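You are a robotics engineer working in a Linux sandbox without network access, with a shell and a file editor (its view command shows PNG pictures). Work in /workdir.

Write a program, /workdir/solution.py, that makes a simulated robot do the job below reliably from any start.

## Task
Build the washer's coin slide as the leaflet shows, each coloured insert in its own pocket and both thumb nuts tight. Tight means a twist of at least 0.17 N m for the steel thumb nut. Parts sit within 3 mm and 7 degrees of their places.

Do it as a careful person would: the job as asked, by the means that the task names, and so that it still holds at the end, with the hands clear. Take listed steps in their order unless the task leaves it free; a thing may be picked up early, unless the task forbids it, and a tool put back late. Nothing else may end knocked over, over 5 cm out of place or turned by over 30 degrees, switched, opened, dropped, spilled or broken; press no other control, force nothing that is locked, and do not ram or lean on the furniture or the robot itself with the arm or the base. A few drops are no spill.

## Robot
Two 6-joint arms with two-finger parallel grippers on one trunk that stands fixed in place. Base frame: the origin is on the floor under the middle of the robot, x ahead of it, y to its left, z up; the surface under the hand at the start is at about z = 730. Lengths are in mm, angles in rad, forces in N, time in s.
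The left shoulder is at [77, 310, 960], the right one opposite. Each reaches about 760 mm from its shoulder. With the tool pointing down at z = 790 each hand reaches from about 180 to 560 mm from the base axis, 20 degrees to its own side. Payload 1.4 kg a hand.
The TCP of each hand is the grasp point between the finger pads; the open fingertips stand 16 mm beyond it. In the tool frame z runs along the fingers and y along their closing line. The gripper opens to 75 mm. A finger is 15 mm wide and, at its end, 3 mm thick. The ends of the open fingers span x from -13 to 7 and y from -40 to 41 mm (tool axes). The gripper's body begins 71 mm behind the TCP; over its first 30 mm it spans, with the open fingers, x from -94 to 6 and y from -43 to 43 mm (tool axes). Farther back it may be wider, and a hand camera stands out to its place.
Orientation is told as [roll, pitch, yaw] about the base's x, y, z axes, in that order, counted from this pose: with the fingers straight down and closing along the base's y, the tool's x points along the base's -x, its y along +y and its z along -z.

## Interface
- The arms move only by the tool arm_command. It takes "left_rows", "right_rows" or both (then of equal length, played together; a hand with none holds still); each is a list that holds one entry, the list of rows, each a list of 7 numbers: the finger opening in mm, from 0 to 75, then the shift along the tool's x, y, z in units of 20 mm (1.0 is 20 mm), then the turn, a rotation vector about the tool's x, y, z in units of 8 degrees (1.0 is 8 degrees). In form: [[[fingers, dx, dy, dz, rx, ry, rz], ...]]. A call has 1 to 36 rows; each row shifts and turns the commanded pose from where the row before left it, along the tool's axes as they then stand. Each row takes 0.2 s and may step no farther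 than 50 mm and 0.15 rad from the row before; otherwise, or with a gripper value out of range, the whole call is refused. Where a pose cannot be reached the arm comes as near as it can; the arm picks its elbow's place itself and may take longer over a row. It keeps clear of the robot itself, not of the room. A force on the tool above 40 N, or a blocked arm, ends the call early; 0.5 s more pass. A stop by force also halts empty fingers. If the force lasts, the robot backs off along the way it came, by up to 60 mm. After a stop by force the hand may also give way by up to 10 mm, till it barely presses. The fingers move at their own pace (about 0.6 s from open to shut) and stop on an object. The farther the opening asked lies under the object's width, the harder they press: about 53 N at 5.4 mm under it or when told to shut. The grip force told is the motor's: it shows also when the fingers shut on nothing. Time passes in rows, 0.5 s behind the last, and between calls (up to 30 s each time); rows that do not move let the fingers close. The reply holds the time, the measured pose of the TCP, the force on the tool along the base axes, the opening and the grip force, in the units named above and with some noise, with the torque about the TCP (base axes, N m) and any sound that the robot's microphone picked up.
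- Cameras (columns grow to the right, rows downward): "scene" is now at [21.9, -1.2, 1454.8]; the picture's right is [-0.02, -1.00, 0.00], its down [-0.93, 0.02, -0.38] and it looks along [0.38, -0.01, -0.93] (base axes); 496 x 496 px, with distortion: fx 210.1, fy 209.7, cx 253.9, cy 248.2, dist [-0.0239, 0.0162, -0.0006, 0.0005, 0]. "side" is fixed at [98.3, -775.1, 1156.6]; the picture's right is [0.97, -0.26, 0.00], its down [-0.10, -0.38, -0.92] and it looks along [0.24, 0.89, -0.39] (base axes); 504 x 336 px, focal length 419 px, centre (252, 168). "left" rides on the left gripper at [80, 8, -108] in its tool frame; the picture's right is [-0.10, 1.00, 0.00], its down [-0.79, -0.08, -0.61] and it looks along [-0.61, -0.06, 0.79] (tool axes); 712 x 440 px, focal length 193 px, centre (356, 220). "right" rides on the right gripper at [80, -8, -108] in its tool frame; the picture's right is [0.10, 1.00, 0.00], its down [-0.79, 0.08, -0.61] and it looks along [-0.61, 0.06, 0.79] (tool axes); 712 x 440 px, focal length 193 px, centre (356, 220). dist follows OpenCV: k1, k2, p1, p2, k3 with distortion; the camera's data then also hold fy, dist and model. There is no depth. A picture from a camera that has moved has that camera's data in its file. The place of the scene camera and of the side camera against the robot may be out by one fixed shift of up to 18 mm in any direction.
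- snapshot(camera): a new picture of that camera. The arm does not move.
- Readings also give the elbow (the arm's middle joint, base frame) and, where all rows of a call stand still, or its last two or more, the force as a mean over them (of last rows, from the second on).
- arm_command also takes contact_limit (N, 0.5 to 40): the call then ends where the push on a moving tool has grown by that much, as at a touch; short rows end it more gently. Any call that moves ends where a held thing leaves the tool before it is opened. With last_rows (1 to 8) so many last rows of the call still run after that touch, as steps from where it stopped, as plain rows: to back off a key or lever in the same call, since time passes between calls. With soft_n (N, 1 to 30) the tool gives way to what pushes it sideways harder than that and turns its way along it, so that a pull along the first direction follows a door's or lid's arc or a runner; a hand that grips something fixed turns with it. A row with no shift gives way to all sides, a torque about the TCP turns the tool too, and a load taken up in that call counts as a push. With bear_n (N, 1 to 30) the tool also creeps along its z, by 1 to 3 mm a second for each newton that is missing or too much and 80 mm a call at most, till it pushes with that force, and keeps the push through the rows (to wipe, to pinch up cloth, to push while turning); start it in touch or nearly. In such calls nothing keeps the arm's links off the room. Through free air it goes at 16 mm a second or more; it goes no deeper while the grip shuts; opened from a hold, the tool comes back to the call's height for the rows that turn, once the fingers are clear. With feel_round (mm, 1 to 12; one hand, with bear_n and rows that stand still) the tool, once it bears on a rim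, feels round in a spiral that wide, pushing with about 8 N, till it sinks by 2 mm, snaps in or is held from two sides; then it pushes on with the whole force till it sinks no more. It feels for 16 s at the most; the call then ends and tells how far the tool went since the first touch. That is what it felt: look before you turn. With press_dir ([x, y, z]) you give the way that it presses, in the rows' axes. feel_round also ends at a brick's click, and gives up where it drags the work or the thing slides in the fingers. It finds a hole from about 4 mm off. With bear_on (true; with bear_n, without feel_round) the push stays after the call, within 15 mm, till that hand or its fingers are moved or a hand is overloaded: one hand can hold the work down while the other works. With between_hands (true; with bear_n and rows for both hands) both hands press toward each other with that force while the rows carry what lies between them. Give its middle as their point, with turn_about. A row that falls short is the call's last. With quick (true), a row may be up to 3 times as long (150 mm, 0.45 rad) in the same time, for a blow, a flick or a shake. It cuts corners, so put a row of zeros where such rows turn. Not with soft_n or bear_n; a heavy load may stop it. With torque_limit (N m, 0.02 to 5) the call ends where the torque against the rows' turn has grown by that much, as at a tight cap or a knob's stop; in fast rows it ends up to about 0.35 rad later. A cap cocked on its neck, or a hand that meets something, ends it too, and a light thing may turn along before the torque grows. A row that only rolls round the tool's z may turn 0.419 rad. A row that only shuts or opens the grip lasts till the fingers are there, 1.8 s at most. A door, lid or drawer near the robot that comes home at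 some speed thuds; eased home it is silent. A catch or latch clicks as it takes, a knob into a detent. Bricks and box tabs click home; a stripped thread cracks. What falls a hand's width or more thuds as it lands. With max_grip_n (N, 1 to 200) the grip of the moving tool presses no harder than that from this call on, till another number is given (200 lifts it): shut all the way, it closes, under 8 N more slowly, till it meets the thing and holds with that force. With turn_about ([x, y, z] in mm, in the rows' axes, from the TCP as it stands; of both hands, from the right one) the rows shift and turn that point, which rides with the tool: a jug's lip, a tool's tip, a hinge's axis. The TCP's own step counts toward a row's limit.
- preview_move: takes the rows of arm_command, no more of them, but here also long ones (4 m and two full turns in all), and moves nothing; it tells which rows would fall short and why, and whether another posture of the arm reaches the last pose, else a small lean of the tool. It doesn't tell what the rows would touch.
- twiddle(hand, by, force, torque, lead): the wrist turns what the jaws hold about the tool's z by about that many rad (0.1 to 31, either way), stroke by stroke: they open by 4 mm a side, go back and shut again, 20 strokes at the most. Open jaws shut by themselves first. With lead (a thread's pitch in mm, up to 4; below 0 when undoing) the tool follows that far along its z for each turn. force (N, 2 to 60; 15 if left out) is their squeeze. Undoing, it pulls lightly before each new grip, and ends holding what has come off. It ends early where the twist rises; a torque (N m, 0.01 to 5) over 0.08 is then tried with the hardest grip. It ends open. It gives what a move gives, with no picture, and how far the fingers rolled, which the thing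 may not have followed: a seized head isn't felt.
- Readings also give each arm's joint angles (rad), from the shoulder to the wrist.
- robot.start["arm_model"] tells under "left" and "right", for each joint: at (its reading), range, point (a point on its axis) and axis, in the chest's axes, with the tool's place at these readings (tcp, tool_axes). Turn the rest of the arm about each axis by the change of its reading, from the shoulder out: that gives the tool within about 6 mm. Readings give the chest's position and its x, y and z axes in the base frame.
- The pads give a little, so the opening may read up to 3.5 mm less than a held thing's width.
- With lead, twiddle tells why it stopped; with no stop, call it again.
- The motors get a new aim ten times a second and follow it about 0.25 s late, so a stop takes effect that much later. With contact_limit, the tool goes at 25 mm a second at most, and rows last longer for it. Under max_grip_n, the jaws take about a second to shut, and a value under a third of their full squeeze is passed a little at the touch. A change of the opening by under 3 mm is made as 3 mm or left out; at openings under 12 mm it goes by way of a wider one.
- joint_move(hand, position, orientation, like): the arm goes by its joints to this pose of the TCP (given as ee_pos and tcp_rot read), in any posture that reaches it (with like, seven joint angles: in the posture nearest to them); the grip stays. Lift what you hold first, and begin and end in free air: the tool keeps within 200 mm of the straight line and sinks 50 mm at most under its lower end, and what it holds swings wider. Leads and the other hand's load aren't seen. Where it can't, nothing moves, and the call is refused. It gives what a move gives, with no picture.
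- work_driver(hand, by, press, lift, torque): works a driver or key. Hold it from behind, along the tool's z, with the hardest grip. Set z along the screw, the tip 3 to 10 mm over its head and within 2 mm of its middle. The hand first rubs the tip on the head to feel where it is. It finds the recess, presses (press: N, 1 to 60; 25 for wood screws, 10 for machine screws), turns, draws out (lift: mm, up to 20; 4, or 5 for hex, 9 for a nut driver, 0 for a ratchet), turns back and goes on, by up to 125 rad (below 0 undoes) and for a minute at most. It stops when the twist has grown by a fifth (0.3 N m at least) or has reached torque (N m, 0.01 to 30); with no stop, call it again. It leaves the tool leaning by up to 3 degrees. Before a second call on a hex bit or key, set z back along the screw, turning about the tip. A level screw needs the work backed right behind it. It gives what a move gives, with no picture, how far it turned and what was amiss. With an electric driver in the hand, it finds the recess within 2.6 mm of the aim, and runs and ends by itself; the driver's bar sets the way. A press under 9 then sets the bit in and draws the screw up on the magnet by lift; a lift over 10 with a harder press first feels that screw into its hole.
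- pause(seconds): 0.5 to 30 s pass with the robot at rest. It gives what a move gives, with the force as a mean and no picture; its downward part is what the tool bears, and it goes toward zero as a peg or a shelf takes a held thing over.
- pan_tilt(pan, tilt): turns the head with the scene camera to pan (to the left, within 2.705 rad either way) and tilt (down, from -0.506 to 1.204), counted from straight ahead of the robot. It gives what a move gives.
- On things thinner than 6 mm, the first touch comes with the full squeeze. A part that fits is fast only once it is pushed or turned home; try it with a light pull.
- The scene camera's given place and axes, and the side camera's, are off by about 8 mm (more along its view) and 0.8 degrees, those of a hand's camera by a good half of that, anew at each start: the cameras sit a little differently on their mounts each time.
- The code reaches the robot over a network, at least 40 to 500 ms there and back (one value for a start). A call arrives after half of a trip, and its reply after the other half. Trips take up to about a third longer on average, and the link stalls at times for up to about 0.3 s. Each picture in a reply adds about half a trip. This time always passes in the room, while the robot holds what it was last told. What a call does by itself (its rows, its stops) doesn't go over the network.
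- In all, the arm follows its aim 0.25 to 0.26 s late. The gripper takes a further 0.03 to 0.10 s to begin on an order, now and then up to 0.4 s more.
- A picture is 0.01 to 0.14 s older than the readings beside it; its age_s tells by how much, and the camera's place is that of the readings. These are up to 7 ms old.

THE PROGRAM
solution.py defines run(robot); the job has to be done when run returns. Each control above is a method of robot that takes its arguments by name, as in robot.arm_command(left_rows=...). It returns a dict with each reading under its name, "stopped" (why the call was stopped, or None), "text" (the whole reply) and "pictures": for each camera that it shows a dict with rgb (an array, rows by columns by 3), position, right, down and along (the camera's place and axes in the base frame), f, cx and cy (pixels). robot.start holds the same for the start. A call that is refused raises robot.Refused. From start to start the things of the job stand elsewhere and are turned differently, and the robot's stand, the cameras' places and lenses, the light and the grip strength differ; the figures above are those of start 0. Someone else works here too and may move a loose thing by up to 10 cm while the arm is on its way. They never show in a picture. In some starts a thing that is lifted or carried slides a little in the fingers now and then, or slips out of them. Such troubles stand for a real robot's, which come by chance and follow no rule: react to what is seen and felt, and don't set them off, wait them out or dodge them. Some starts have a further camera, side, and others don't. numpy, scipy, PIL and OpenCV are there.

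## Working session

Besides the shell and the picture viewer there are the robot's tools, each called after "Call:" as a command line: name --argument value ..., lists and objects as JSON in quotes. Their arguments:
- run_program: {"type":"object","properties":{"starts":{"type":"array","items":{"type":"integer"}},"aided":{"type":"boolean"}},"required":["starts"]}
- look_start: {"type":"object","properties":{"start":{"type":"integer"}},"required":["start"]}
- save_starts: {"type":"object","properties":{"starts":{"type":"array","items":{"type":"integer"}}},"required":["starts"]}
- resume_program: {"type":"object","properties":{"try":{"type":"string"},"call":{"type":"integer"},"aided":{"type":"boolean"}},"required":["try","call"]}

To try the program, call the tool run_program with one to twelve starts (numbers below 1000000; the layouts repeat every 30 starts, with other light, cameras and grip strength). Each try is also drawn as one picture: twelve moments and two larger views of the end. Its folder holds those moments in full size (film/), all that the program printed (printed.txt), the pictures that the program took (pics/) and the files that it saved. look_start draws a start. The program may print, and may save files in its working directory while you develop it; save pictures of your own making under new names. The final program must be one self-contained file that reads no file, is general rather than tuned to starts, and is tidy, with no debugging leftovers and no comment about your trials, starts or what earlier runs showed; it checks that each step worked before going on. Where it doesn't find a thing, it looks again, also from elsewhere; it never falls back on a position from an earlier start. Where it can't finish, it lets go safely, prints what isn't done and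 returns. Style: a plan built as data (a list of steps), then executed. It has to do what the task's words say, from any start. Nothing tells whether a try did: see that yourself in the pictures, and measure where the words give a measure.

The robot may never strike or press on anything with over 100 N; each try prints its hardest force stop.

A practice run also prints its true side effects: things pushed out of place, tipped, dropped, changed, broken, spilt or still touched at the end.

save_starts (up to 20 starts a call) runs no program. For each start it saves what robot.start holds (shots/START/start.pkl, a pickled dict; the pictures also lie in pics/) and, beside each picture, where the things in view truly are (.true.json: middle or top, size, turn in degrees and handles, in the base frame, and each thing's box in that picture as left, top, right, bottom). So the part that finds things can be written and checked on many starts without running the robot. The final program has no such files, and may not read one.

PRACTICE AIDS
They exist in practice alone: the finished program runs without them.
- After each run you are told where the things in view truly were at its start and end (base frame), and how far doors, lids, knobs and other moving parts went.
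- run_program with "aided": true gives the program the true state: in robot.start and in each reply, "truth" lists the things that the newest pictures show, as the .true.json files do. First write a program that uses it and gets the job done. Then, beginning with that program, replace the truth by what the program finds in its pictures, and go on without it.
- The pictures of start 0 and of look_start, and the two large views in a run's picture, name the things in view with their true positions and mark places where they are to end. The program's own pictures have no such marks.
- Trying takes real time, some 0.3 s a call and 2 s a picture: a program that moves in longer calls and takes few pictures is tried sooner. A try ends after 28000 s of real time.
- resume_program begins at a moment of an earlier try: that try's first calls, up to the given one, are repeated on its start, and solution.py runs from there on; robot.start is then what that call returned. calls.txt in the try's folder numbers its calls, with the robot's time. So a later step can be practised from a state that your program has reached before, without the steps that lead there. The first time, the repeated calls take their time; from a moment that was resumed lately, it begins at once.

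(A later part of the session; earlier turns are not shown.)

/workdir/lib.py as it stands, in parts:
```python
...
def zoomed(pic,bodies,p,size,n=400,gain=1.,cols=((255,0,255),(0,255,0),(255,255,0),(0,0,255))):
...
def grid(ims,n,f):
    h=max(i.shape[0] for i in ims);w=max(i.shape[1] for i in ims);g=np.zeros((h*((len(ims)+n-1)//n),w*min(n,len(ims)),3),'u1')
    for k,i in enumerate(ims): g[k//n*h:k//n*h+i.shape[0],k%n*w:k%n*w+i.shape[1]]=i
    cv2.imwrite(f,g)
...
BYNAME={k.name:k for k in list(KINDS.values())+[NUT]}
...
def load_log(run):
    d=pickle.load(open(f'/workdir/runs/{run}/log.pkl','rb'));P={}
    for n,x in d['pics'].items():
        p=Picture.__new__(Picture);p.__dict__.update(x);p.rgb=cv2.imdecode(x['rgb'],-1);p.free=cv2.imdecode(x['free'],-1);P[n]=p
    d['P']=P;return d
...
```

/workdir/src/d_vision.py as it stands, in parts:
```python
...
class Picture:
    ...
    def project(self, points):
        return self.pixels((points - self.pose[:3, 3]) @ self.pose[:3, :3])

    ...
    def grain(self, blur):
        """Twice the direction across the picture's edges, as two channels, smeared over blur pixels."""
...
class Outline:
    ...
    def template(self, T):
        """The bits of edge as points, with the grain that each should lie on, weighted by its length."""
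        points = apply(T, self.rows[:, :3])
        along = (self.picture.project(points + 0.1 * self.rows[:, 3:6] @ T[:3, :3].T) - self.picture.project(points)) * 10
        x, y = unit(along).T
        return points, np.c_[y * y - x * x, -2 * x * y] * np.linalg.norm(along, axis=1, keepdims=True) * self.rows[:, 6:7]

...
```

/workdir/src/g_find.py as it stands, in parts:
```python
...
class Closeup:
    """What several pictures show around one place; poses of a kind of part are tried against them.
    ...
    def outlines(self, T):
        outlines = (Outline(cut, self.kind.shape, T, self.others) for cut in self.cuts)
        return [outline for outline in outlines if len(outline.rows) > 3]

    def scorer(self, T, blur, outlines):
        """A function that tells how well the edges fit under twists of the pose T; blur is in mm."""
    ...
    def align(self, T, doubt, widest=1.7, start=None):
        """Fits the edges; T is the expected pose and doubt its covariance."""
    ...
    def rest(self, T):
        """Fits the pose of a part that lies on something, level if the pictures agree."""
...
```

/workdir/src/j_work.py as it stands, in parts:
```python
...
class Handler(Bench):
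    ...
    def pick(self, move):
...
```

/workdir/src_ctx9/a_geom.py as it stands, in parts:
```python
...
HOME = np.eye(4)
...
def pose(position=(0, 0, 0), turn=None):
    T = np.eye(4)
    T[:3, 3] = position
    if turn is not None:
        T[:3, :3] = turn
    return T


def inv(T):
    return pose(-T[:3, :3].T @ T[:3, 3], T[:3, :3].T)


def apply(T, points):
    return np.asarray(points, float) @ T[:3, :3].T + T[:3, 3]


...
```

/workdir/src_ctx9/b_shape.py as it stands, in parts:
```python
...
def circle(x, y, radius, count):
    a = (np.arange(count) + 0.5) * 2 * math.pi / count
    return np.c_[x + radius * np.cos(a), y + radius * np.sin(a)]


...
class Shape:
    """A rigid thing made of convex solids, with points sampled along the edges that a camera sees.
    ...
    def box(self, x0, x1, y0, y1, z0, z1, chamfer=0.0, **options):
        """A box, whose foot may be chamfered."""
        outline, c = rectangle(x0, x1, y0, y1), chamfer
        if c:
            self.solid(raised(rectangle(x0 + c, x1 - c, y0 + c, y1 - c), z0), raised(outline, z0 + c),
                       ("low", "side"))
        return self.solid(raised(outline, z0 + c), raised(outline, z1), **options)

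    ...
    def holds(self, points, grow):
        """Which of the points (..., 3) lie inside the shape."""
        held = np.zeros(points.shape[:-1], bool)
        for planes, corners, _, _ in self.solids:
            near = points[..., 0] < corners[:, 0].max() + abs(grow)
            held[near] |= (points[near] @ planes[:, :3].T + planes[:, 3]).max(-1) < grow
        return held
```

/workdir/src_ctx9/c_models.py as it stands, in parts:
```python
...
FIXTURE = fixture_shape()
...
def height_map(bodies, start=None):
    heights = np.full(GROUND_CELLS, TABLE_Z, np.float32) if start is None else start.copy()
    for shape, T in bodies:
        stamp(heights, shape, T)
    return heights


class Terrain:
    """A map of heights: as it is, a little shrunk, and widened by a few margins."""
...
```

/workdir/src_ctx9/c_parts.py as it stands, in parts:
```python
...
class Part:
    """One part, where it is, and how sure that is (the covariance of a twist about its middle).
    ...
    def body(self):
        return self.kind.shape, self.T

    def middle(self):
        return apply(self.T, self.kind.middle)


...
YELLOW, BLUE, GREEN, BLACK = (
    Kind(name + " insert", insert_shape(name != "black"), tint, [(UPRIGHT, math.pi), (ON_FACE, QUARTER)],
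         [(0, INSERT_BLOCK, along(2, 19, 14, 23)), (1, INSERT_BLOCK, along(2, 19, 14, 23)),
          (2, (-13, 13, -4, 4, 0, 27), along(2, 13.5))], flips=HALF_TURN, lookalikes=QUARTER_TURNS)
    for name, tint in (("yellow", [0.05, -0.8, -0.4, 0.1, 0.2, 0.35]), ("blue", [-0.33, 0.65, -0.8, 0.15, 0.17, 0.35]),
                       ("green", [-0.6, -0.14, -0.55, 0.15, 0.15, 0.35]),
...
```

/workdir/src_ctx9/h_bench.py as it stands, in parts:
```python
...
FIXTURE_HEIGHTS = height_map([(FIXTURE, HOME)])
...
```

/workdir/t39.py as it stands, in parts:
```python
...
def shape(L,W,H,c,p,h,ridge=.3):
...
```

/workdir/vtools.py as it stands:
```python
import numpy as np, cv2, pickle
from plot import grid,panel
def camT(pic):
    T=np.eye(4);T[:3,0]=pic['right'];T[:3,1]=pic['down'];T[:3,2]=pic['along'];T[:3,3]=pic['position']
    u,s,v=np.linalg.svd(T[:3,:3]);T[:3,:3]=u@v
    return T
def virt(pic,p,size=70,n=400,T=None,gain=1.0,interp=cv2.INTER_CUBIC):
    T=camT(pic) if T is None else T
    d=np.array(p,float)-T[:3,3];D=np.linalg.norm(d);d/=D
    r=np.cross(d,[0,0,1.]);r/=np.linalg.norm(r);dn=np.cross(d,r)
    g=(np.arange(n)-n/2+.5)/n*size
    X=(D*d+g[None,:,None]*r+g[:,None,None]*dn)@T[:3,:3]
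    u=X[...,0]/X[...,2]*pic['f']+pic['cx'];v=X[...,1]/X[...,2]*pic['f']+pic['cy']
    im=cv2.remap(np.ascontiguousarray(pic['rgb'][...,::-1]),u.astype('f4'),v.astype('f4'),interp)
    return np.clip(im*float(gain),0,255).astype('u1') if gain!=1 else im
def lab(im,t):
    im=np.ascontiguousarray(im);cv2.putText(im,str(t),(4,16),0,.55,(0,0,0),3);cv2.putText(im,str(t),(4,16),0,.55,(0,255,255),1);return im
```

```bash
cd /workdir && grep -h "missing\|data" runs/025_*/notes.txt | cut -c1-200; cat > t67.py <<'EOF'
from lib import *
def cases():
    out=[]
    for r in sorted(glob.glob('runs/025_*')):
        d=load_log(r[5:]);S=[x for x in d['seen'] if x[0]=='data'];parts=[Part(BYNAME[n],T,None,f) for n,T,f,_ in d['parts']]
        for k in range(0,len(S),7):
            _,_,name,T=S[k];p=[q for q in parts if np.allclose(q.T,T)][0]
            out.append((int(r.split('start')[1]),p,[d['P'][x[1]] for x in S[k:k+7]],[(FIXTURE,HOME)]+[q.body() for q in parts if q is not p]))
    return out
if __name__=='__main__':
    ims=[]
    for s,p,P,o in cases():
        if p.kind is BLACK and (p.middle()[2]<6):
            print(s,p.middle(),p.T[2,:3])
            ims+=[zoomed(q,[],p.middle(),50,210,1.5) for q in P]
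    grid(ims,7,'v/a.png')
EOF
export OMP_NUM_THREADS=1 OPENBLAS_NUM_THREADS=1; python t67.py
```

```text
54 missing [] leaflet [171 66 0]
62 data black insert #31(0.66) #32(0.66) #33(0.74) #34(0.74) T[-0 1 -0.2] tilt90
68 data black insert #36(0.71) #37(0.66) #38(0.66) T[-0 1 -0.2] tilt90
76 data black insert #40(0.74) #41(0.71) #42(0.64) #43(0.66) T[-0 1 -0.5] tilt0
82 data black insert #45(0.71) #46(0.71) #47(0.73) T[-0 1 -0.5] tilt0
54 missing [] leaflet [165 -33 0]
62 data blue insert #31(0.76) #32(0.77) #33(0.64) #34(0.61) T[0 1 -0.1] tilt90
68 data blue insert #36(0.64) #37(0.80) #38(0.69) T[0 1 -0.1] tilt90
76 data black insert #40(0.77) #41(0.79) #42(0.68) #43(0.67) T[-0 0 -0.5] tilt0
82 data black insert #45(0.66) #46(0.69) #47(0.80) T[-0 0 -0.5] tilt0
90 data black insert #49(0.78) #50(0.73) #51(0.60) #52(0.68) T[-0 2 -0.4] tilt90
96 data black insert #54(0.68) #55(0.58) #56(0.73) T[-0 2 -0.4] tilt90
105 data yellow insert #58(0.75) #59(0.60) #60(0.62) #61(0.60) T[-0 0 -0.6] tilt0
112 data yellow insert #63(0.62) #64(0.60) #65(0.68) T[-0 0 -0.6] tilt0
54 missing [] leaflet [157 -97 0]
62 data black insert #31(0.46) #32(0.65) #33(0.71) #34(0.76) T[-3 -1 -0.1] tilt90
68 data black insert #36(0.70) #37(0.51) #38(0.72) T[-3 -1 -0.1] tilt90
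78 data black insert #40(0.69) #41(0.68) #42(0.66) #43(0.66) T[2 -1 -0.5] tilt0
84 data black insert #45(0.68) #46(0.70) #47(0.66) T[2 -1 -0.5] tilt0
54 missing [] leaflet [179 -17 0]
63 data blue insert #31(0.80) #32(0.80) #33(0.80) #34(0.60) T[0 -0 -0.1] tilt90
69 data blue insert #36(0.59) #37(0.60) #38(0.78) T[0 -0 -0.1] tilt90
77 data black insert #40(0.80) #41(0.79) #42(0.75) #43(0.59) T[1 0 -0.0] tilt90
83 data black insert #45(0.58) #46(0.71) #47(0.80) T[1 0 -0.0] tilt90
91 data black insert #49(0.61) #50(0.65) #51(0.54) #52(0.59) T[-0 -0 -0.5] tilt0
97 data black insert #54(0.61) #55(0.54) #56(0.62) T[-0 -0 -0.5] tilt0
54 missing [] leaflet [173 -12 0]
63 data black insert #31(0.67) #32(0.61) #33(0.76) #34(0.65) T[0 1 -0.2] tilt90
69 data black insert #36(0.63) #37(0.82) #38(0.71) T[0 1 -0.2] tilt90
77 data black insert #40(0.66) #41(0.63) #42(0.50) #43(0.60) T[0 -1 -0.5] tilt0
83 data black insert #45(0.58) #46(0.63) #47(0.63) T[0 -1 -0.5] tilt0
91 data green insert #49(0.63) #50(0.63) #51(0.55) #52(0.61) T[1 -0 -0.7] tilt0
97 data green insert #54(0.55) #55(0.59) #56(0.63) T[1 -0 -0.7] tilt0
54 missing [] leaflet [166 -90 0]
62 data black insert #31(0.73) #32(0.70) #33(0.68) #34(0.78) T[1 -0 -0.4] tilt0
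68 data black insert #36(0.65) #37(0.72) #38(0.63) T[1 -0 -0.4] tilt0
76 data black insert #40(0.67) #41(0.73) #42(0.76) #43(0.80) T[1 0 0.0] tilt90
82 data black insert #45(0.72) #46(0.70) #47(0.67) T[1 0 0.0] tilt90
16 [ -77.27 -388.74    3.22] [0. 0. 1.]
30 [ 139.59 -307.71    3.4 ] [0. 0. 1.]
34 [ 100.6  -382.     -5.92] [ 0.  1. -0.]
41 [  -2.36 -375.74   -5.97] [-0.  1.  0.]
54 [-110.26 -391.05    3.23] [-0.  0.  1.]
54 [-244.22 -156.85    3.49] [-0. -0.  1.]
58 [ -92.68 -291.48    3.99] [ 0.  1. -0.]
```

View /workdir/v/a.png

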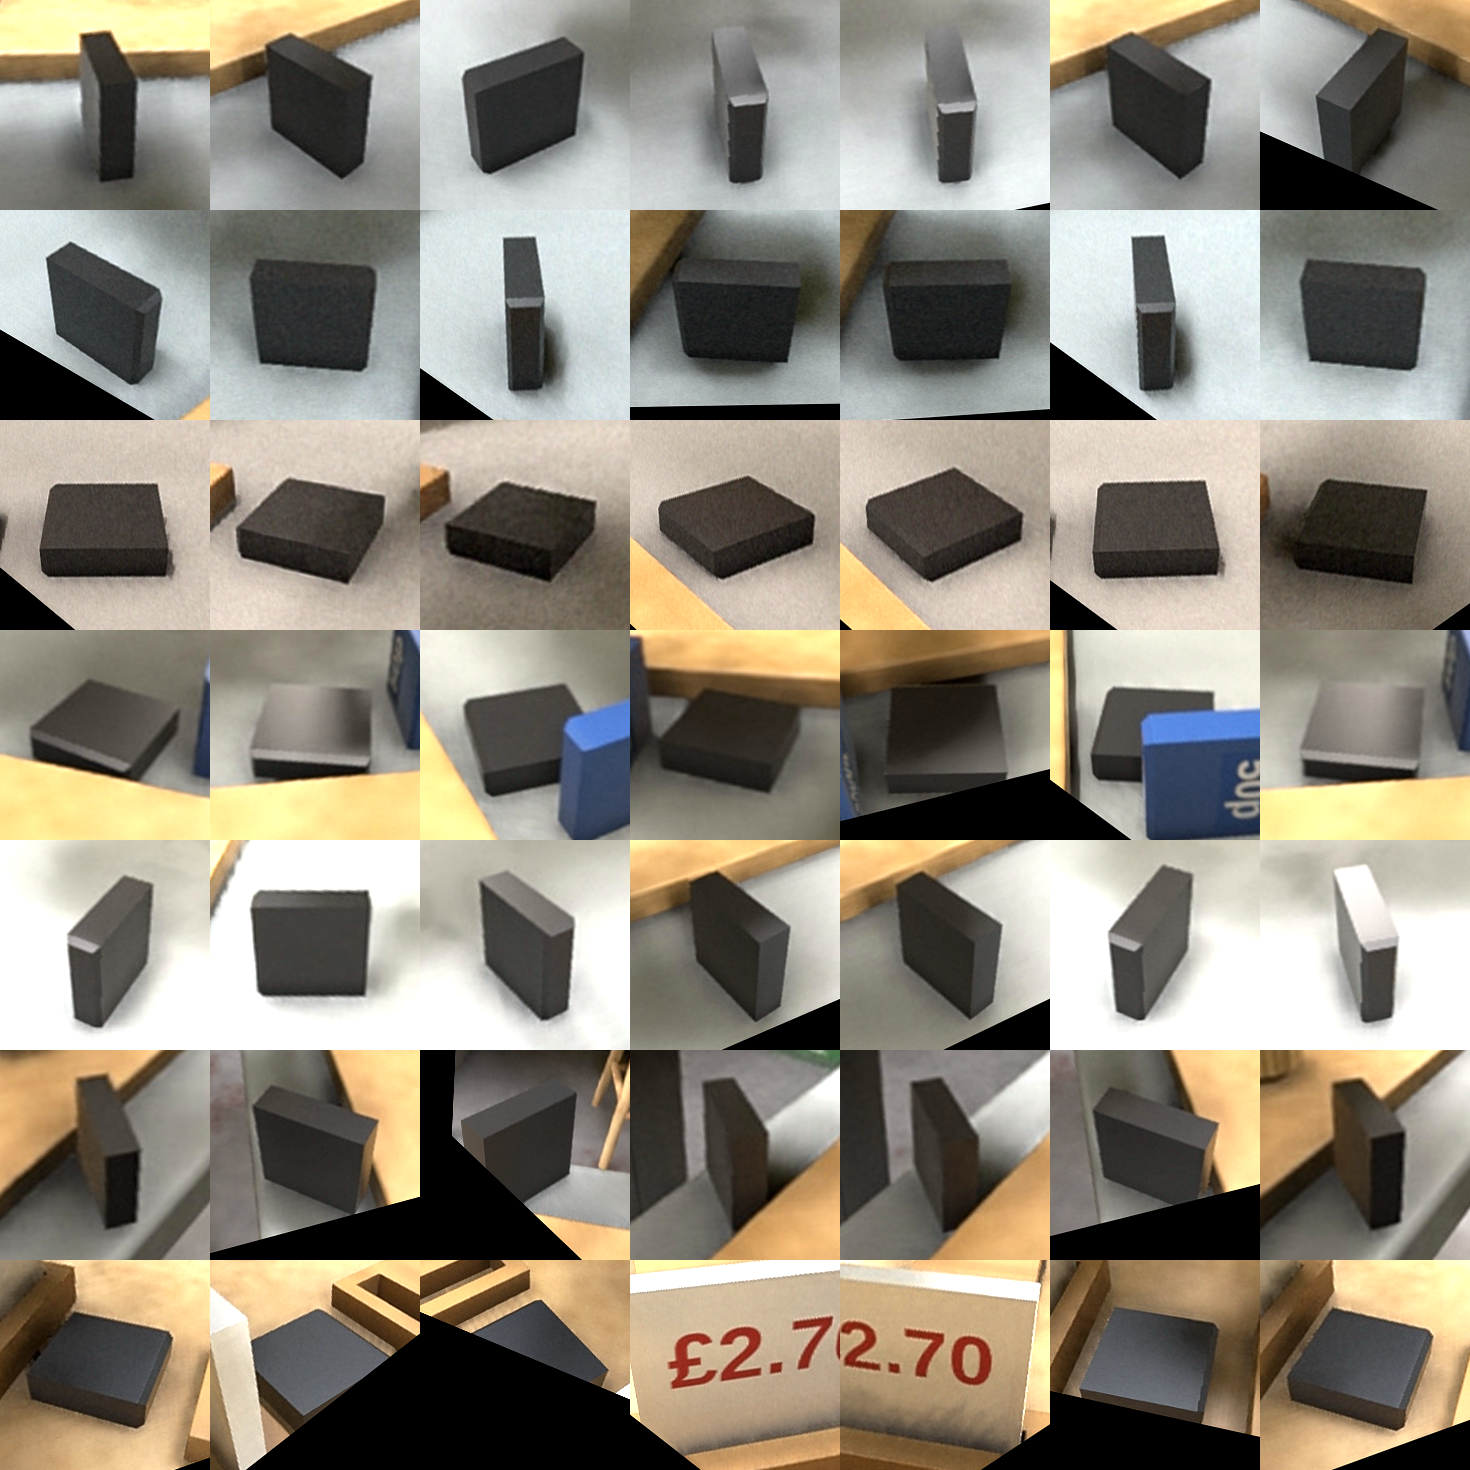

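```bash
cd /workdir && cat > t68.py <<'EOF'
from t67 import *
def aligned(kind,P,T,o,terr):
    tot=0
    for q in P:
        c=Closeup(kind,[q],apply(T,kind.middle),14,o,terr,[],0)
        f=c.align(T,np.diag(np.r_[[.6]*3,[.005]*3]**2),0.9)
        ol=c.outlines(f.T)
        if ol: tot+=c.scorer(f.T,0.3,ol)(np.zeros((1,6)))[0]*ol[0].share
    return tot/len(P)
if __name__=='__main__':
  for s,p,P,o in cases():
    terr=Terrain(height_map(o[1:],FIXTURE_HEIGHTS));out=[]
    for PP in (P[:4],P[4:]):
        c=Closeup(p.kind,PP,p.middle(),14,o,terr,[],0.15)
        opts=[c.rest(p.T@t) for t in [HOME]+p.kind.lookalikes]
        out+=[np.array([x.fit for x in opts]),np.array([aligned(p.kind,PP,x.T,o,terr) for x in opts])]
    print(s,p.kind.name[:5],p.middle().round(),p.T[2,:3].round(),*[str(x)+str(x.argmax()) for x in out])
EOF
export OMP_NUM_THREADS=1 OPENBLAS_NUM_THREADS=1; python t68.py
```

```text
16 black [ -77. -389.    3.] [0. 0. 1.] [0.45 0.43 0.4  0.48]3 [0.54 0.48 0.45 0.53]0 [0.47 0.48 0.4  0.45]1 [0.48 0.44 0.38 0.46]0
16 black [ 101. -275.   14.] [ 0. -0.  1.] [0.56 0.47 0.4  0.53]0 [0.68 0.5  0.52 0.57]0 [0.62 0.56 0.47 0.55]0 [0.73 0.64 0.58 0.66]0
30 blue  [ -93. -382.   -6.] [ 0.  1. -0.] [0.51 0.46 0.47 0.46]0 [0.55 0.47 0.5  0.49]0 [0.56 0.49 0.51 0.5 ]0 [0.62 0.52 0.56 0.54]0
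30 black [ -40. -341.   14.] [-0.  0.  1.] [0.68 0.53 0.55 0.53]0 [0.67 0.55 0.56 0.54]0 [0.63 0.45 0.5  0.5 ]0 [0.66 0.52 0.52 0.58]0
30 black [ 140. -308.    3.] [0. 0. 1.] [0.44 0.54 0.36 0.44]1 [0.47 0.58 0.35 0.44]1 [0.42 0.5  0.36 0.47]1 [0.44 0.52 0.36 0.51]1
30 yello [-244. -260.    4.] [-0. -0.  1.] [0.41 0.34 0.29 0.37]0 [0.48 0.44 0.32 0.46]0 [0.47 0.41 0.32 0.44]0 [0.49 0.43 0.35 0.44]0
34 black [ 101. -382.   -6.] [ 0.  1. -0.] [0.52 0.52 0.46 0.45]0 [0.6  0.6  0.57 0.48]0 [0.51 0.47 0.42 0.42]0 [0.54 0.52 0.45 0.44]0
34 black [-98.  18.  14.] [-0. -0.  1.] [0.54 0.41 0.44 0.46]0 [0.6  0.51 0.49 0.54]0 [0.51 0.36 0.39 0.47]0 [0.57 0.4  0.45 0.49]0
41 blue  [ -28. -383.    3.] [1. 0. 0.] [0.48 0.41 0.44 0.43]0 [0.5  0.43 0.44 0.45]0 [0.57 0.45 0.45 0.45]0 [0.51 0.43 0.42 0.44]0
41 black [  -2. -376.   -6.] [-0.  1.  0.] [0.44 0.37 0.4  0.43]0 [0.45 0.36 0.38 0.41]0 [0.47 0.37 0.34 0.4 ]0 [0.43 0.29 0.28 0.31]0
41 black [ -94. -161.   13.] [-0. -0.  1.] [0.65 0.48 0.49 0.59]0 [0.66 0.53 0.53 0.59]0 [0.57 0.46 0.45 0.54]0 [0.63 0.53 0.53 0.61]0
54 black [-110. -391.    3.] [-0.  0.  1.] [0.44 0.43 0.37 0.41]0 [0.49 0.44 0.39 0.46]0 [0.57 0.59 0.49 0.57]1 [0.62 0.64 0.54 0.63]1
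54 black [-244. -157.    3.] [-0. -0.  1.] [0.56 0.44 0.43 0.52]0 [0.56 0.44 0.48 0.49]0 [0.6  0.46 0.47 0.51]0 [0.58 0.45 0.48 0.52]0
54 green [-247.  -49.    4.] [ 0. -0.  1.] [0.59 0.47 0.49 0.45]0 [0.52 0.47 0.56 0.42]2 [0.59 0.48 0.52 0.46]0 [0.5  0.43 0.53 0.41]2
58 black [-228. -298.   13.] [0. 0. 1.] [0.62 0.52 0.43 0.52]0 [0.68 0.62 0.51 0.61]0 [0.64 0.48 0.26 0.57]0 [0.7  0.58 0.31 0.61]0
58 black [ -93. -291.    4.] [ 0.  1. -0.] [0.55 0.52 0.45 0.47]0 [0.24 0.18 0.16 0.17]0 [0.6  0.59 0.52 0.47]0 [0.34 0.39 0.35 0.27]1
```

```bash
cd /workdir && cat > t69.py <<'EOF'
from t67 import *
def covers(cut,shape,T,S=3):
    h,w=cut.free.shape;v,u=(np.indices((h*S,w*S),np.float32)+.5)/S-.5
    C=inv(T)@cut.pose;rays=np.dstack([(u-cut.centre[0])/cut.focal[0],(v-cut.centre[1])/cut.focal[1],1+0*u])@C[:3,:3].T
    depth=np.full(u.shape,np.inf);face=np.zeros(u.shape,int)
    for k,(planes,*_) in enumerate(shape.solids):
        slope=rays@planes[:,:3].T;t=-(planes@C[:,3])/slope
        enter=np.where(slope<0,t,0);hit=enter.max(2)<np.minimum(np.where(slope>0,t,np.inf).min(2),depth)
        depth[hit]=enter.max(2)[hit];face[hit]=1+20*k+enter.argmax(2)[hit]
    return [cv2.resize(cv2.GaussianBlur((face==f).astype(np.float32),(0,0),BL*S),(w,h),interpolation=cv2.INTER_AREA) for f in np.unique(face)]
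BL=.45
def misfit(cut,shape,T,sig=2.5):
    im=np.sqrt(cut.rgb.astype(np.float32)+5)*16 if 0 else cut.rgb.astype(np.float32);pred=0
    for c in covers(cut,shape,T):
        w=c**4;pred=pred+c[...,None]*cv2.GaussianBlur(im*w[...,None],(0,0),sig)/(cv2.GaussianBlur(w,(0,0),sig)[...,None]+1e-9)
    return np.linalg.norm(cv2.GaussianBlur(im-pred,(0,0),.7),axis=2),pred
def scores(kind,P,Ts,o,terr,ims=None):
    A=np.zeros(4);B=np.zeros(4)
    for q in P:
        c=Closeup(kind,[q],apply(Ts[0],kind.middle),4,o,terr,[],0);cut=c.cuts[0]
        ol=c.outlines(Ts[0])
        if not ol or ol[0].share<.5: continue
        F=[c.align(T,np.diag(np.r_[[1.]*3,[.01]*3]**2),1.7).T for T in Ts]
        m=cv2.dilate((covers(cut,kind.shape,F[0])[0]<.5).astype('u1'),np.ones((7,7),'u1'))*cut.free>0
        R=[misfit(cut,kind.shape,T) for T in F]
        e=np.array([np.log1p((r[m]/25)**2).sum() for r,_ in R]);A+=np.log(e/e.min())
        u=[]
        for T in F:
            ol=c.outlines(T);pts,ex=ol[0].template(T);u.append((pick(np.clip(cut.grain(.8),-1,1),cut.project(pts))*ex).sum())
        B+=np.log(max(u)/np.array(u))
        if ims is not None: ims+=[cv2.resize(x,(150,150),interpolation=cv2.INTER_NEAREST) for x in [cut.rgb[...,::-1]]+[np.dstack([np.clip(r*3*m,0,255).astype('u1')]*3) for r,_ in R]]
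    return A,B
if __name__=='__main__':
  ims=[]
  for s,p,P,o in cases():
    terr=Terrain(height_map(o[1:],FIXTURE_HEIGHTS));out=[]
    for PP in (P[:4],P[4:]):
        c=Closeup(p.kind,PP,p.middle(),14,o,terr,[],0.15)
        opts=[c.rest(p.T@t) for t in [HOME]+p.kind.lookalikes]
        out+=scores(p.kind,PP,[x.T for x in opts],o,terr,ims if s in(16,54) and p.middle()[1]<-380 else None)
    print(s,p.kind.name[:5],p.middle().round(),p.T[2,:3].round(),*[str(x)+str(x.argmin()) for x in out])
  grid(ims,10,'v/a.png')
EOF
export OMP_NUM_THREADS=1 OPENBLAS_NUM_THREADS=1; time python t69.py
```

```text
16 black [ -77. -389.    3.] [0. 0. 1.] [1.51 1.43 1.92 0.11]3 [0.66 0.56 0.52 0.24]3 [1.22 1.01 1.35 0.  ]3 [0.56 0.18 0.29 0.27]1
16 black [ 101. -275.   14.] [ 0. -0.  1.] [0.   3.99 3.74 2.59]0 [0.31 0.83 0.67 0.47]0 [0.   2.63 2.65 1.84]0 [0.33 0.63 0.23 0.42]2
30 blue  [ -93. -382.   -6.] [ 0.  1. -0.] [0.12 0.47 0.26 0.54]0 [0.16 1.21 0.41 0.76]0 [0.07 0.47 0.32 0.43]0 [0.29 0.84 0.3  0.53]0
30 black [ -40. -341.   14.] [-0.  0.  1.] [0.09 1.02 0.58 0.71]0 [0.58 0.78 0.13 0.64]2 [0.01 0.4  0.16 0.5 ]0 [0.38 0.4  0.06 0.17]2
30 black [ 140. -308.    3.] [0. 0. 1.] [3.34 0.   3.88 2.58]1 [1.51 0.   1.52 1.15]1 [3.   0.   2.03 1.18]1 [1.37 0.04 0.55 0.61]1
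30 yello [-244. -260.    4.] [-0. -0.  1.] [0.51 0.48 0.33 0.48]2 [0.   0.68 1.46 1.09]0 [0.34 0.3  0.35 0.27]3 [0.   0.51 0.87 0.57]0
34 black [ 101. -382.   -6.] [ 0.  1. -0.] [0.43 0.13 0.38 0.83]1 [0.96 0.45 0.   1.  ]2 [0.81 0.   1.01 1.34]1 [0.7  0.38 0.   0.8 ]2
34 black [-98.  18.  14.] [-0. -0.  1.] [0.04 0.21 0.16 0.52]0 [0.46 0.25 0.1  0.35]2 [0.05 0.26 0.03 0.61]2 [0.28 0.04 0.09 0.29]1
41 blue  [ -28. -383.    3.] [1. 0. 0.] [0.1  1.28 1.18 1.34]0 [0.14 0.77 0.49 0.84]0 [0.07 0.84 0.78 0.8 ]0 [0.   0.62 0.72 0.48]0
41 black [  -2. -376.   -6.] [-0.  1.  0.] [0.   1.58 1.28 1.75]0 [0.18 1.07 1.08 1.06]0 [0.   0.71 1.61 0.67]0 [0.03 0.74 1.12 0.74]0
41 black [ -94. -161.   13.] [-0. -0.  1.] [0.05 0.99 1.21 0.75]0 [0.24 0.42 0.07 0.3 ]2 [0.   0.79 0.73 0.61]0 [0.3  0.31 0.16 0.3 ]2
54 black [-110. -391.    3.] [-0.  0.  1.] [0.94 1.87 1.89 0.03]3 [0.65 0.76 0.61 0.4 ]3 [2.02 1.86 1.78 0.  ]3 [0.69 0.63 0.32 0.2 ]3
54 black [-244. -157.    3.] [-0. -0.  1.] [0.04 1.36 0.9  1.16]0 [0.56 0.78 0.   0.6 ]2 [0.05 0.27 0.44 0.23]0 [0.42 0.48 0.1  0.16]2
54 green [-247.  -49.    4.] [ 0. -0.  1.] [0.63 0.67 0.   0.73]2 [0.33 0.74 0.08 1.58]2 [0.47 0.49 0.   0.51]2 [0.23 0.5  0.09 0.88]2
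58 black [-228. -298.   13.] [0. 0. 1.] [0.05 0.62 0.15 0.72]0 [0.41 0.33 0.01 0.16]2 [0.16 0.75 0.12 0.29]2 [0.3  0.36 0.19 0.21]2
58 black [ -93. -291.    4.] [ 0.  1. -0.] [0.   0.81 0.68 0.72]0 [0.   0.5  0.34 0.17]0 [0.   0.94 1.2  1.31]0 [0.07 0.18 0.21 0.28]0
real	0m54.860s
user	0m52.465s
sys	0m0.618s
```

View /workdir/v/a.png

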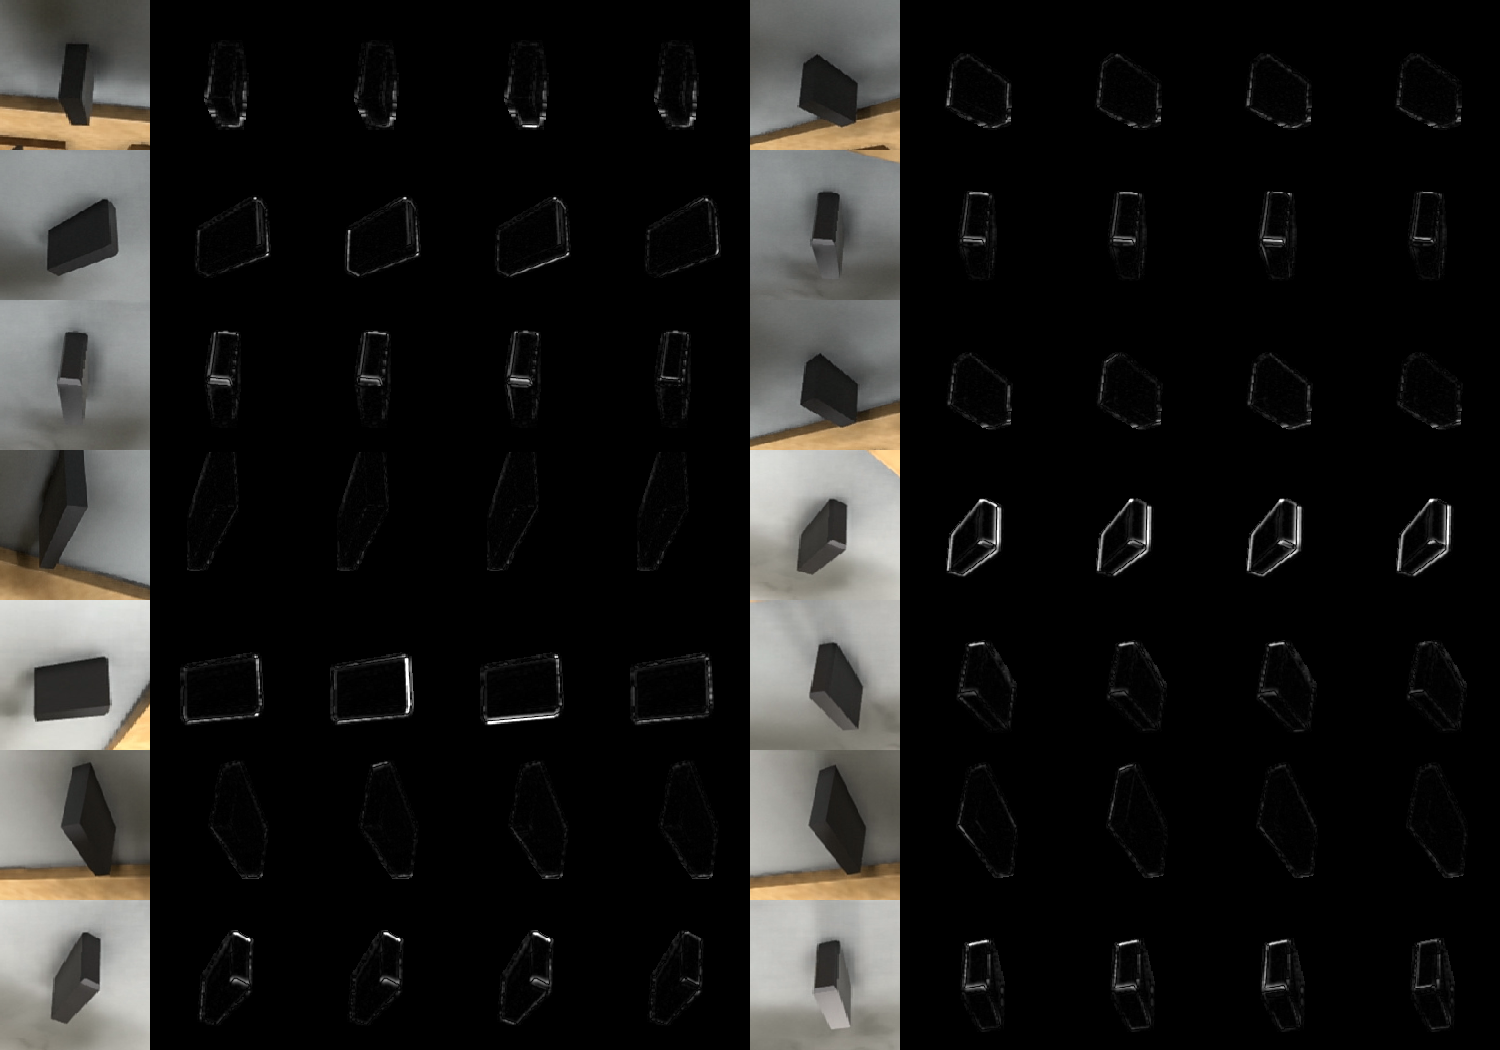

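```bash
cd /workdir && cat > t69.py <<'EOF'
from t67 import *
def faces_of(shape):
    out=[]
    for planes,corners,_,_ in shape.solids:
        low,high=np.split(corners,2)
        outlines=list(np.stack([low,np.roll(low,-1,0),np.roll(high,-1,0),high],1))+[low,high]
        out+=[(p,o) for p,o in zip(planes,outlines) if not shape.holds(o.mean(0)[None]+.1*p[:3],0)[0]]
    return out
def smooth(a,s): return cv2.GaussianBlur(a,(0,0),s).reshape(a.shape)
def misfit(cut,shape,T,band,sig=2.5,BL=.5,SC=15):
    labels=np.zeros(4*np.array(cut.free.shape),np.uint8);im=cut.rgb.astype(np.float32)
    for k,(plane,outline) in enumerate(faces_of(shape)):
        if plane@inv(T)@cut.pose[:,3]>0:
            cv2.fillConvexPoly(labels,np.int32(64*cut.project(apply(T,outline))+24),k+1,shift=4)
    pred=0
    for k in np.unique(labels)[::-1]:
        c=smooth(cv2.resize(np.float32(labels==k),None,fx=.25,fy=.25,interpolation=cv2.INTER_AREA),BL)[...,None]
        pred=pred+c*smooth(im*c**4,sig)/(smooth(c**4,sig)+1e-9)
    pred=smooth(pred,.7);r=(smooth(im,.7)-pred)[band]
    (gy,gx),(oy,ox)=np.gradient(pred,axis=(0,1)),np.gradient(smooth(c,1.5),axis=(0,1));y,x=np.indices(band.shape)[...,None]
    A=np.stack([a[band].ravel() for a in (gx,gy,x*gx+y*gy,x*gy-y*gx,ox*gx+oy*gy,pred-smooth(pred,1))],1)
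    r=r-(A@np.linalg.lstsq(A,r.ravel(),rcond=None)[0]).reshape(r.shape)
    v=np.zeros(band.shape);v[band]=np.linalg.norm(r,axis=1)
    return np.log1p((r*r).sum(1)/SC**2).sum(),v
def mk(slot,w=13,t=4,h=27,c=1.5,sw=11.5,st=2):
    s=Shape(2.0).box(-w,w,-t,t,0,h,chamfer=c)
    return s.box(-sw,sw,-st,st,h-.5,h+.01,edges=('high',)) if slot else s
def prepare(kind,P,Ts,o,terr):
    out=[]
    for q in P:
        c=Closeup(kind,[q],apply(Ts[0],kind.middle),4,o,terr,[],0);cut=c.cuts[0]
        ol=c.outlines(Ts[0])
        if not ol or ol[0].share<.5: continue
        F=[c.align(T,np.diag(np.r_[[1.5]*3,[.01]*3]**2),3.3).T for T in Ts]
        m=np.zeros_like(cut.free)
        for T in F:
            for ol in c.outlines(T):
                for p in np.int32(cut.project(apply(T,ol.rows[:,:3]))+.5): cv2.circle(m,tuple(map(int,p)),int(1+1.5*cut.scale),1,-1)
        out.append((cut,F,m*cut.free>0))
    return out
def scores(shape,D,ims=None,**kw):
    A=np.zeros(4)
    for cut,F,m in D:
        R=[misfit(cut,shape,T,m,**kw) for T in F]
        A+=np.log([r for r,_ in R])/len(D)
        if ims is not None: ims+=[cv2.resize(x,(150,150),interpolation=cv2.INTER_NEAREST) for x in [cut.rgb[...,::-1]]+[np.dstack([np.clip(r*5,0,255).astype('u1')]*3) for _,r in R]]
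    return A
def alldata():
  R=[]
  for s,p,P,o in cases():
    terr=Terrain(height_map(o[1:],FIXTURE_HEIGHTS))
    for PP in (P[:4],P[4:]):
        c=Closeup(p.kind,PP,p.middle(),14,o,terr,[],0.15)
        opts=[c.rest(p.T@t) for t in [HOME]+p.kind.lookalikes]
        R.append((s,p,np.array([x.fit for x in opts]),prepare(p.kind,PP,[x.T for x in opts],o,terr)))
  return R
if __name__=='__main__':
  ims=[]
  for s,p,f,D in alldata():
    A=scores(mk(p.kind is not BLACK),D,ims if len(D)==4 and (p.kind in(GREEN,YELLOW) or s==34 and p.middle()[2]<0) else None);f=np.log(f.max()/f)
    print(s,p.kind.name[:5],p.middle().round(),p.T[2,:3].round(),A-A.min(),A.argmin(),f,f.argmin())
  grid(ims,10,'v/a.png')
EOF
export OMP_NUM_THREADS=1 OPENBLAS_NUM_THREADS=1; time python t69.py
```

```text
16 black [ -77. -389.    3.] [0. 0. 1.] [0.45 0.39 0.5  0.  ] 3 [0.07 0.12 0.18 0.  ] 3
16 black [ -77. -389.    3.] [0. 0. 1.] [0.48 0.34 0.5  0.  ] 3 [0.02 0.   0.19 0.07] 1
16 black [ 101. -275.   14.] [ 0. -0.  1.] [0.   0.41 0.67 0.15] 0 [0.   0.17 0.33 0.04] 0
16 black [ 101. -275.   14.] [ 0. -0.  1.] [0.   0.68 0.64 0.29] 0 [0.   0.11 0.28 0.13] 0
30 blue  [ -93. -382.   -6.] [ 0.  1. -0.] [0.02 0.37 0.   0.38] 2 [0.   0.11 0.09 0.11] 0
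30 blue  [ -93. -382.   -6.] [ 0.  1. -0.] [0.05 0.49 0.   0.49] 2 [0.   0.14 0.1  0.11] 0
30 black [ -40. -341.   14.] [-0.  0.  1.] [0.   0.21 0.06 0.24] 0 [0.   0.25 0.21 0.25] 0
30 black [ -40. -341.   14.] [-0.  0.  1.] [0.   0.16 0.06 0.27] 0 [0.   0.33 0.24 0.22] 0
30 black [ 140. -308.    3.] [0. 0. 1.] [0.61 0.   0.89 0.54] 1 [0.2  0.   0.41 0.2 ] 1
30 black [ 140. -308.    3.] [0. 0. 1.] [0.68 0.   0.52 0.33] 1 [0.16 0.   0.31 0.05] 1
30 yello [-244. -260.    4.] [-0. -0.  1.] [0.   0.32 0.28 0.33] 0 [0.   0.19 0.36 0.1 ] 0
30 yello [-244. -260.    4.] [-0. -0.  1.] [0.   0.26 0.21 0.25] 0 [0.   0.12 0.38 0.06] 0
34 black [ 101. -382.   -6.] [ 0.  1. -0.] [0.02 0.   0.05 0.1 ] 1 [0.   0.   0.12 0.14] 0
34 black [ 101. -382.   -6.] [ 0.  1. -0.] [0.13 0.   0.27 0.38] 1 [0.   0.07 0.2  0.19] 0
34 black [-98.  18.  14.] [-0. -0.  1.] [0.   0.02 0.03 0.22] 0 [0.   0.28 0.2  0.15] 0
34 black [-98.  18.  14.] [-0. -0.  1.] [0.03 0.05 0.   0.27] 2 [0.   0.36 0.29 0.08] 0
41 blue  [ -28. -383.    3.] [1. 0. 0.] [0.   0.38 0.38 0.45] 0 [0.   0.17 0.09 0.11] 0
41 blue  [ -28. -383.    3.] [1. 0. 0.] [0.   0.5  0.51 0.52] 0 [0.   0.24 0.25 0.24] 0
41 black [  -2. -376.   -6.] [-0.  1.  0.] [0.   0.45 0.38 0.42] 0 [0.   0.16 0.1  0.02] 0
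41 black [  -2. -376.   -6.] [-0.  1.  0.] [0.   0.29 0.36 0.32] 0 [0.   0.25 0.34 0.17] 0
41 black [ -94. -161.   13.] [-0. -0.  1.] [0.   0.13 0.15 0.16] 0 [0.   0.29 0.29 0.1 ] 0
41 black [ -94. -161.   13.] [-0. -0.  1.] [0.   0.15 0.13 0.07] 0 [0.   0.2  0.24 0.05] 0
54 black [-110. -391.    3.] [-0.  0.  1.] [0.49 0.43 0.81 0.  ] 3 [0.   0.02 0.16 0.06] 0
54 black [-110. -391.    3.] [-0.  0.  1.] [0.74 0.62 0.7  0.  ] 3 [0.04 0.   0.19 0.04] 1
54 black [-244. -157.    3.] [-0. -0.  1.] [0.   0.32 0.2  0.37] 0 [0.   0.24 0.26 0.07] 0
54 black [-244. -157.    3.] [-0. -0.  1.] [0.   0.1  0.17 0.04] 0 [0.   0.27 0.25 0.16] 0
54 green [-247.  -49.    4.] [ 0. -0.  1.] [0.   0.28 0.01 0.3 ] 0 [0.   0.23 0.18 0.28] 0
54 green [-247.  -49.    4.] [ 0. -0.  1.] [0.   0.24 0.   0.26] 0 [0.   0.2  0.12 0.25] 0
58 black [-228. -298.   13.] [0. 0. 1.] [0.   0.22 0.21 0.34] 0 [0.   0.18 0.36 0.17] 0
58 black [-228. -298.   13.] [0. 0. 1.] [0.07 0.37 0.   0.22] 2 [0.   0.29 0.92 0.12] 0
58 black [ -93. -291.    4.] [ 0.  1. -0.] [0.   0.25 0.42 0.69] 0 [0.   0.06 0.21 0.16] 0
58 black [ -93. -291.    4.] [ 0.  1. -0.] [0.   0.42 0.57 0.66] 0 [0.   0.02 0.16 0.25] 0
real	0m19.368s
user	0m18.064s
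sys	0m0.320s
```

View /workdir/v/a.png

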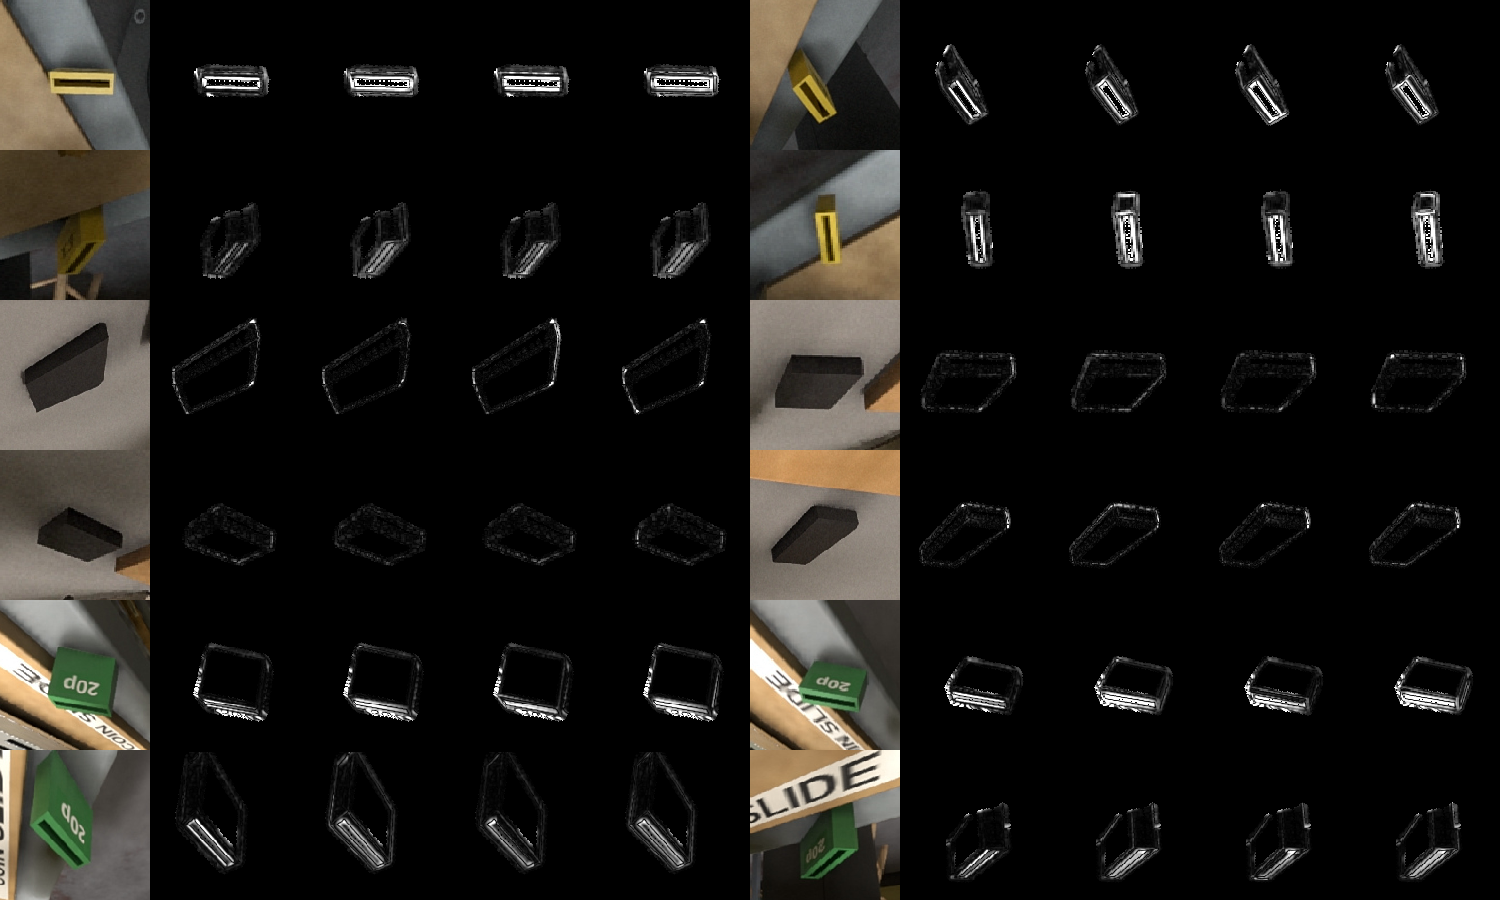

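```bash
cd /workdir && cat > t70.py <<'EOF'
from t69 import *
R=alldata()
def truth(s,p): 
    m=p.middle()
    return {(16,-77):3,(30,140):1,(34,101):1,(54,-110):3}.get((s,round(m[0])),0)
def cost(slot,**kw):
    sh=mk(slot,**kw);d=pose([0,0,(27-kw.get('h',27))/2])
    return np.mean([np.log(misfit(cut,sh,F[truth(s,p)]@d,m)[0]) for s,p,f,D in R if (p.kind is not BLACK)==slot for cut,F,m in D])
for k,vs in dict(w=(12.7,12.85,13,13.15,13.3),t=(3.7,3.85,4,4.15,4.3),h=(26.4,26.7,27,27.3,27.6),c=(1,1.25,1.5,1.75,2)).items(): print(k,vs,[round(cost(False,**{k:v}),3) for v in vs])
for k,vs in dict(st=(1,1.15,1.3,1.45,1.6,2),sw=(10.5,11,11.25,11.5,12)).items(): print(k,vs,[round(cost(True,**{'st':1.3,k:v}),3) for v in vs])
EOF
export OMP_NUM_THREADS=1 OPENBLAS_NUM_THREADS=1; time python t70.py
```

```text
w (12.7, 12.85, 13, 13.15, 13.3) [np.float64(5.494), np.float64(5.303), np.float64(5.305), np.float64(5.512), np.float64(5.764)]
t (3.7, 3.85, 4, 4.15, 4.3) [np.float64(5.476), np.float64(5.326), np.float64(5.305), np.float64(5.467), np.float64(5.706)]
h (26.4, 26.7, 27, 27.3, 27.6) [np.float64(5.617), np.float64(5.41), np.float64(5.305), np.float64(5.388), np.float64(5.597)]
c (1, 1.25, 1.5, 1.75, 2) [np.float64(5.428), np.float64(5.307), np.float64(5.305), np.float64(5.406), np.float64(5.553)]
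st (1, 1.15, 1.3, 1.45, 1.6, 2) [np.float64(6.085), np.float64(5.956), np.float64(5.831), np.float64(5.873), np.float64(6.027), np.float64(6.286)]
sw (10.5, 11, 11.25, 11.5, 12) [np.float64(5.964), np.float64(5.897), np.float64(5.853), np.float64(5.831), np.float64(5.875)]
real	0m32.492s
user	0m31.248s
sys	0m0.276s
```

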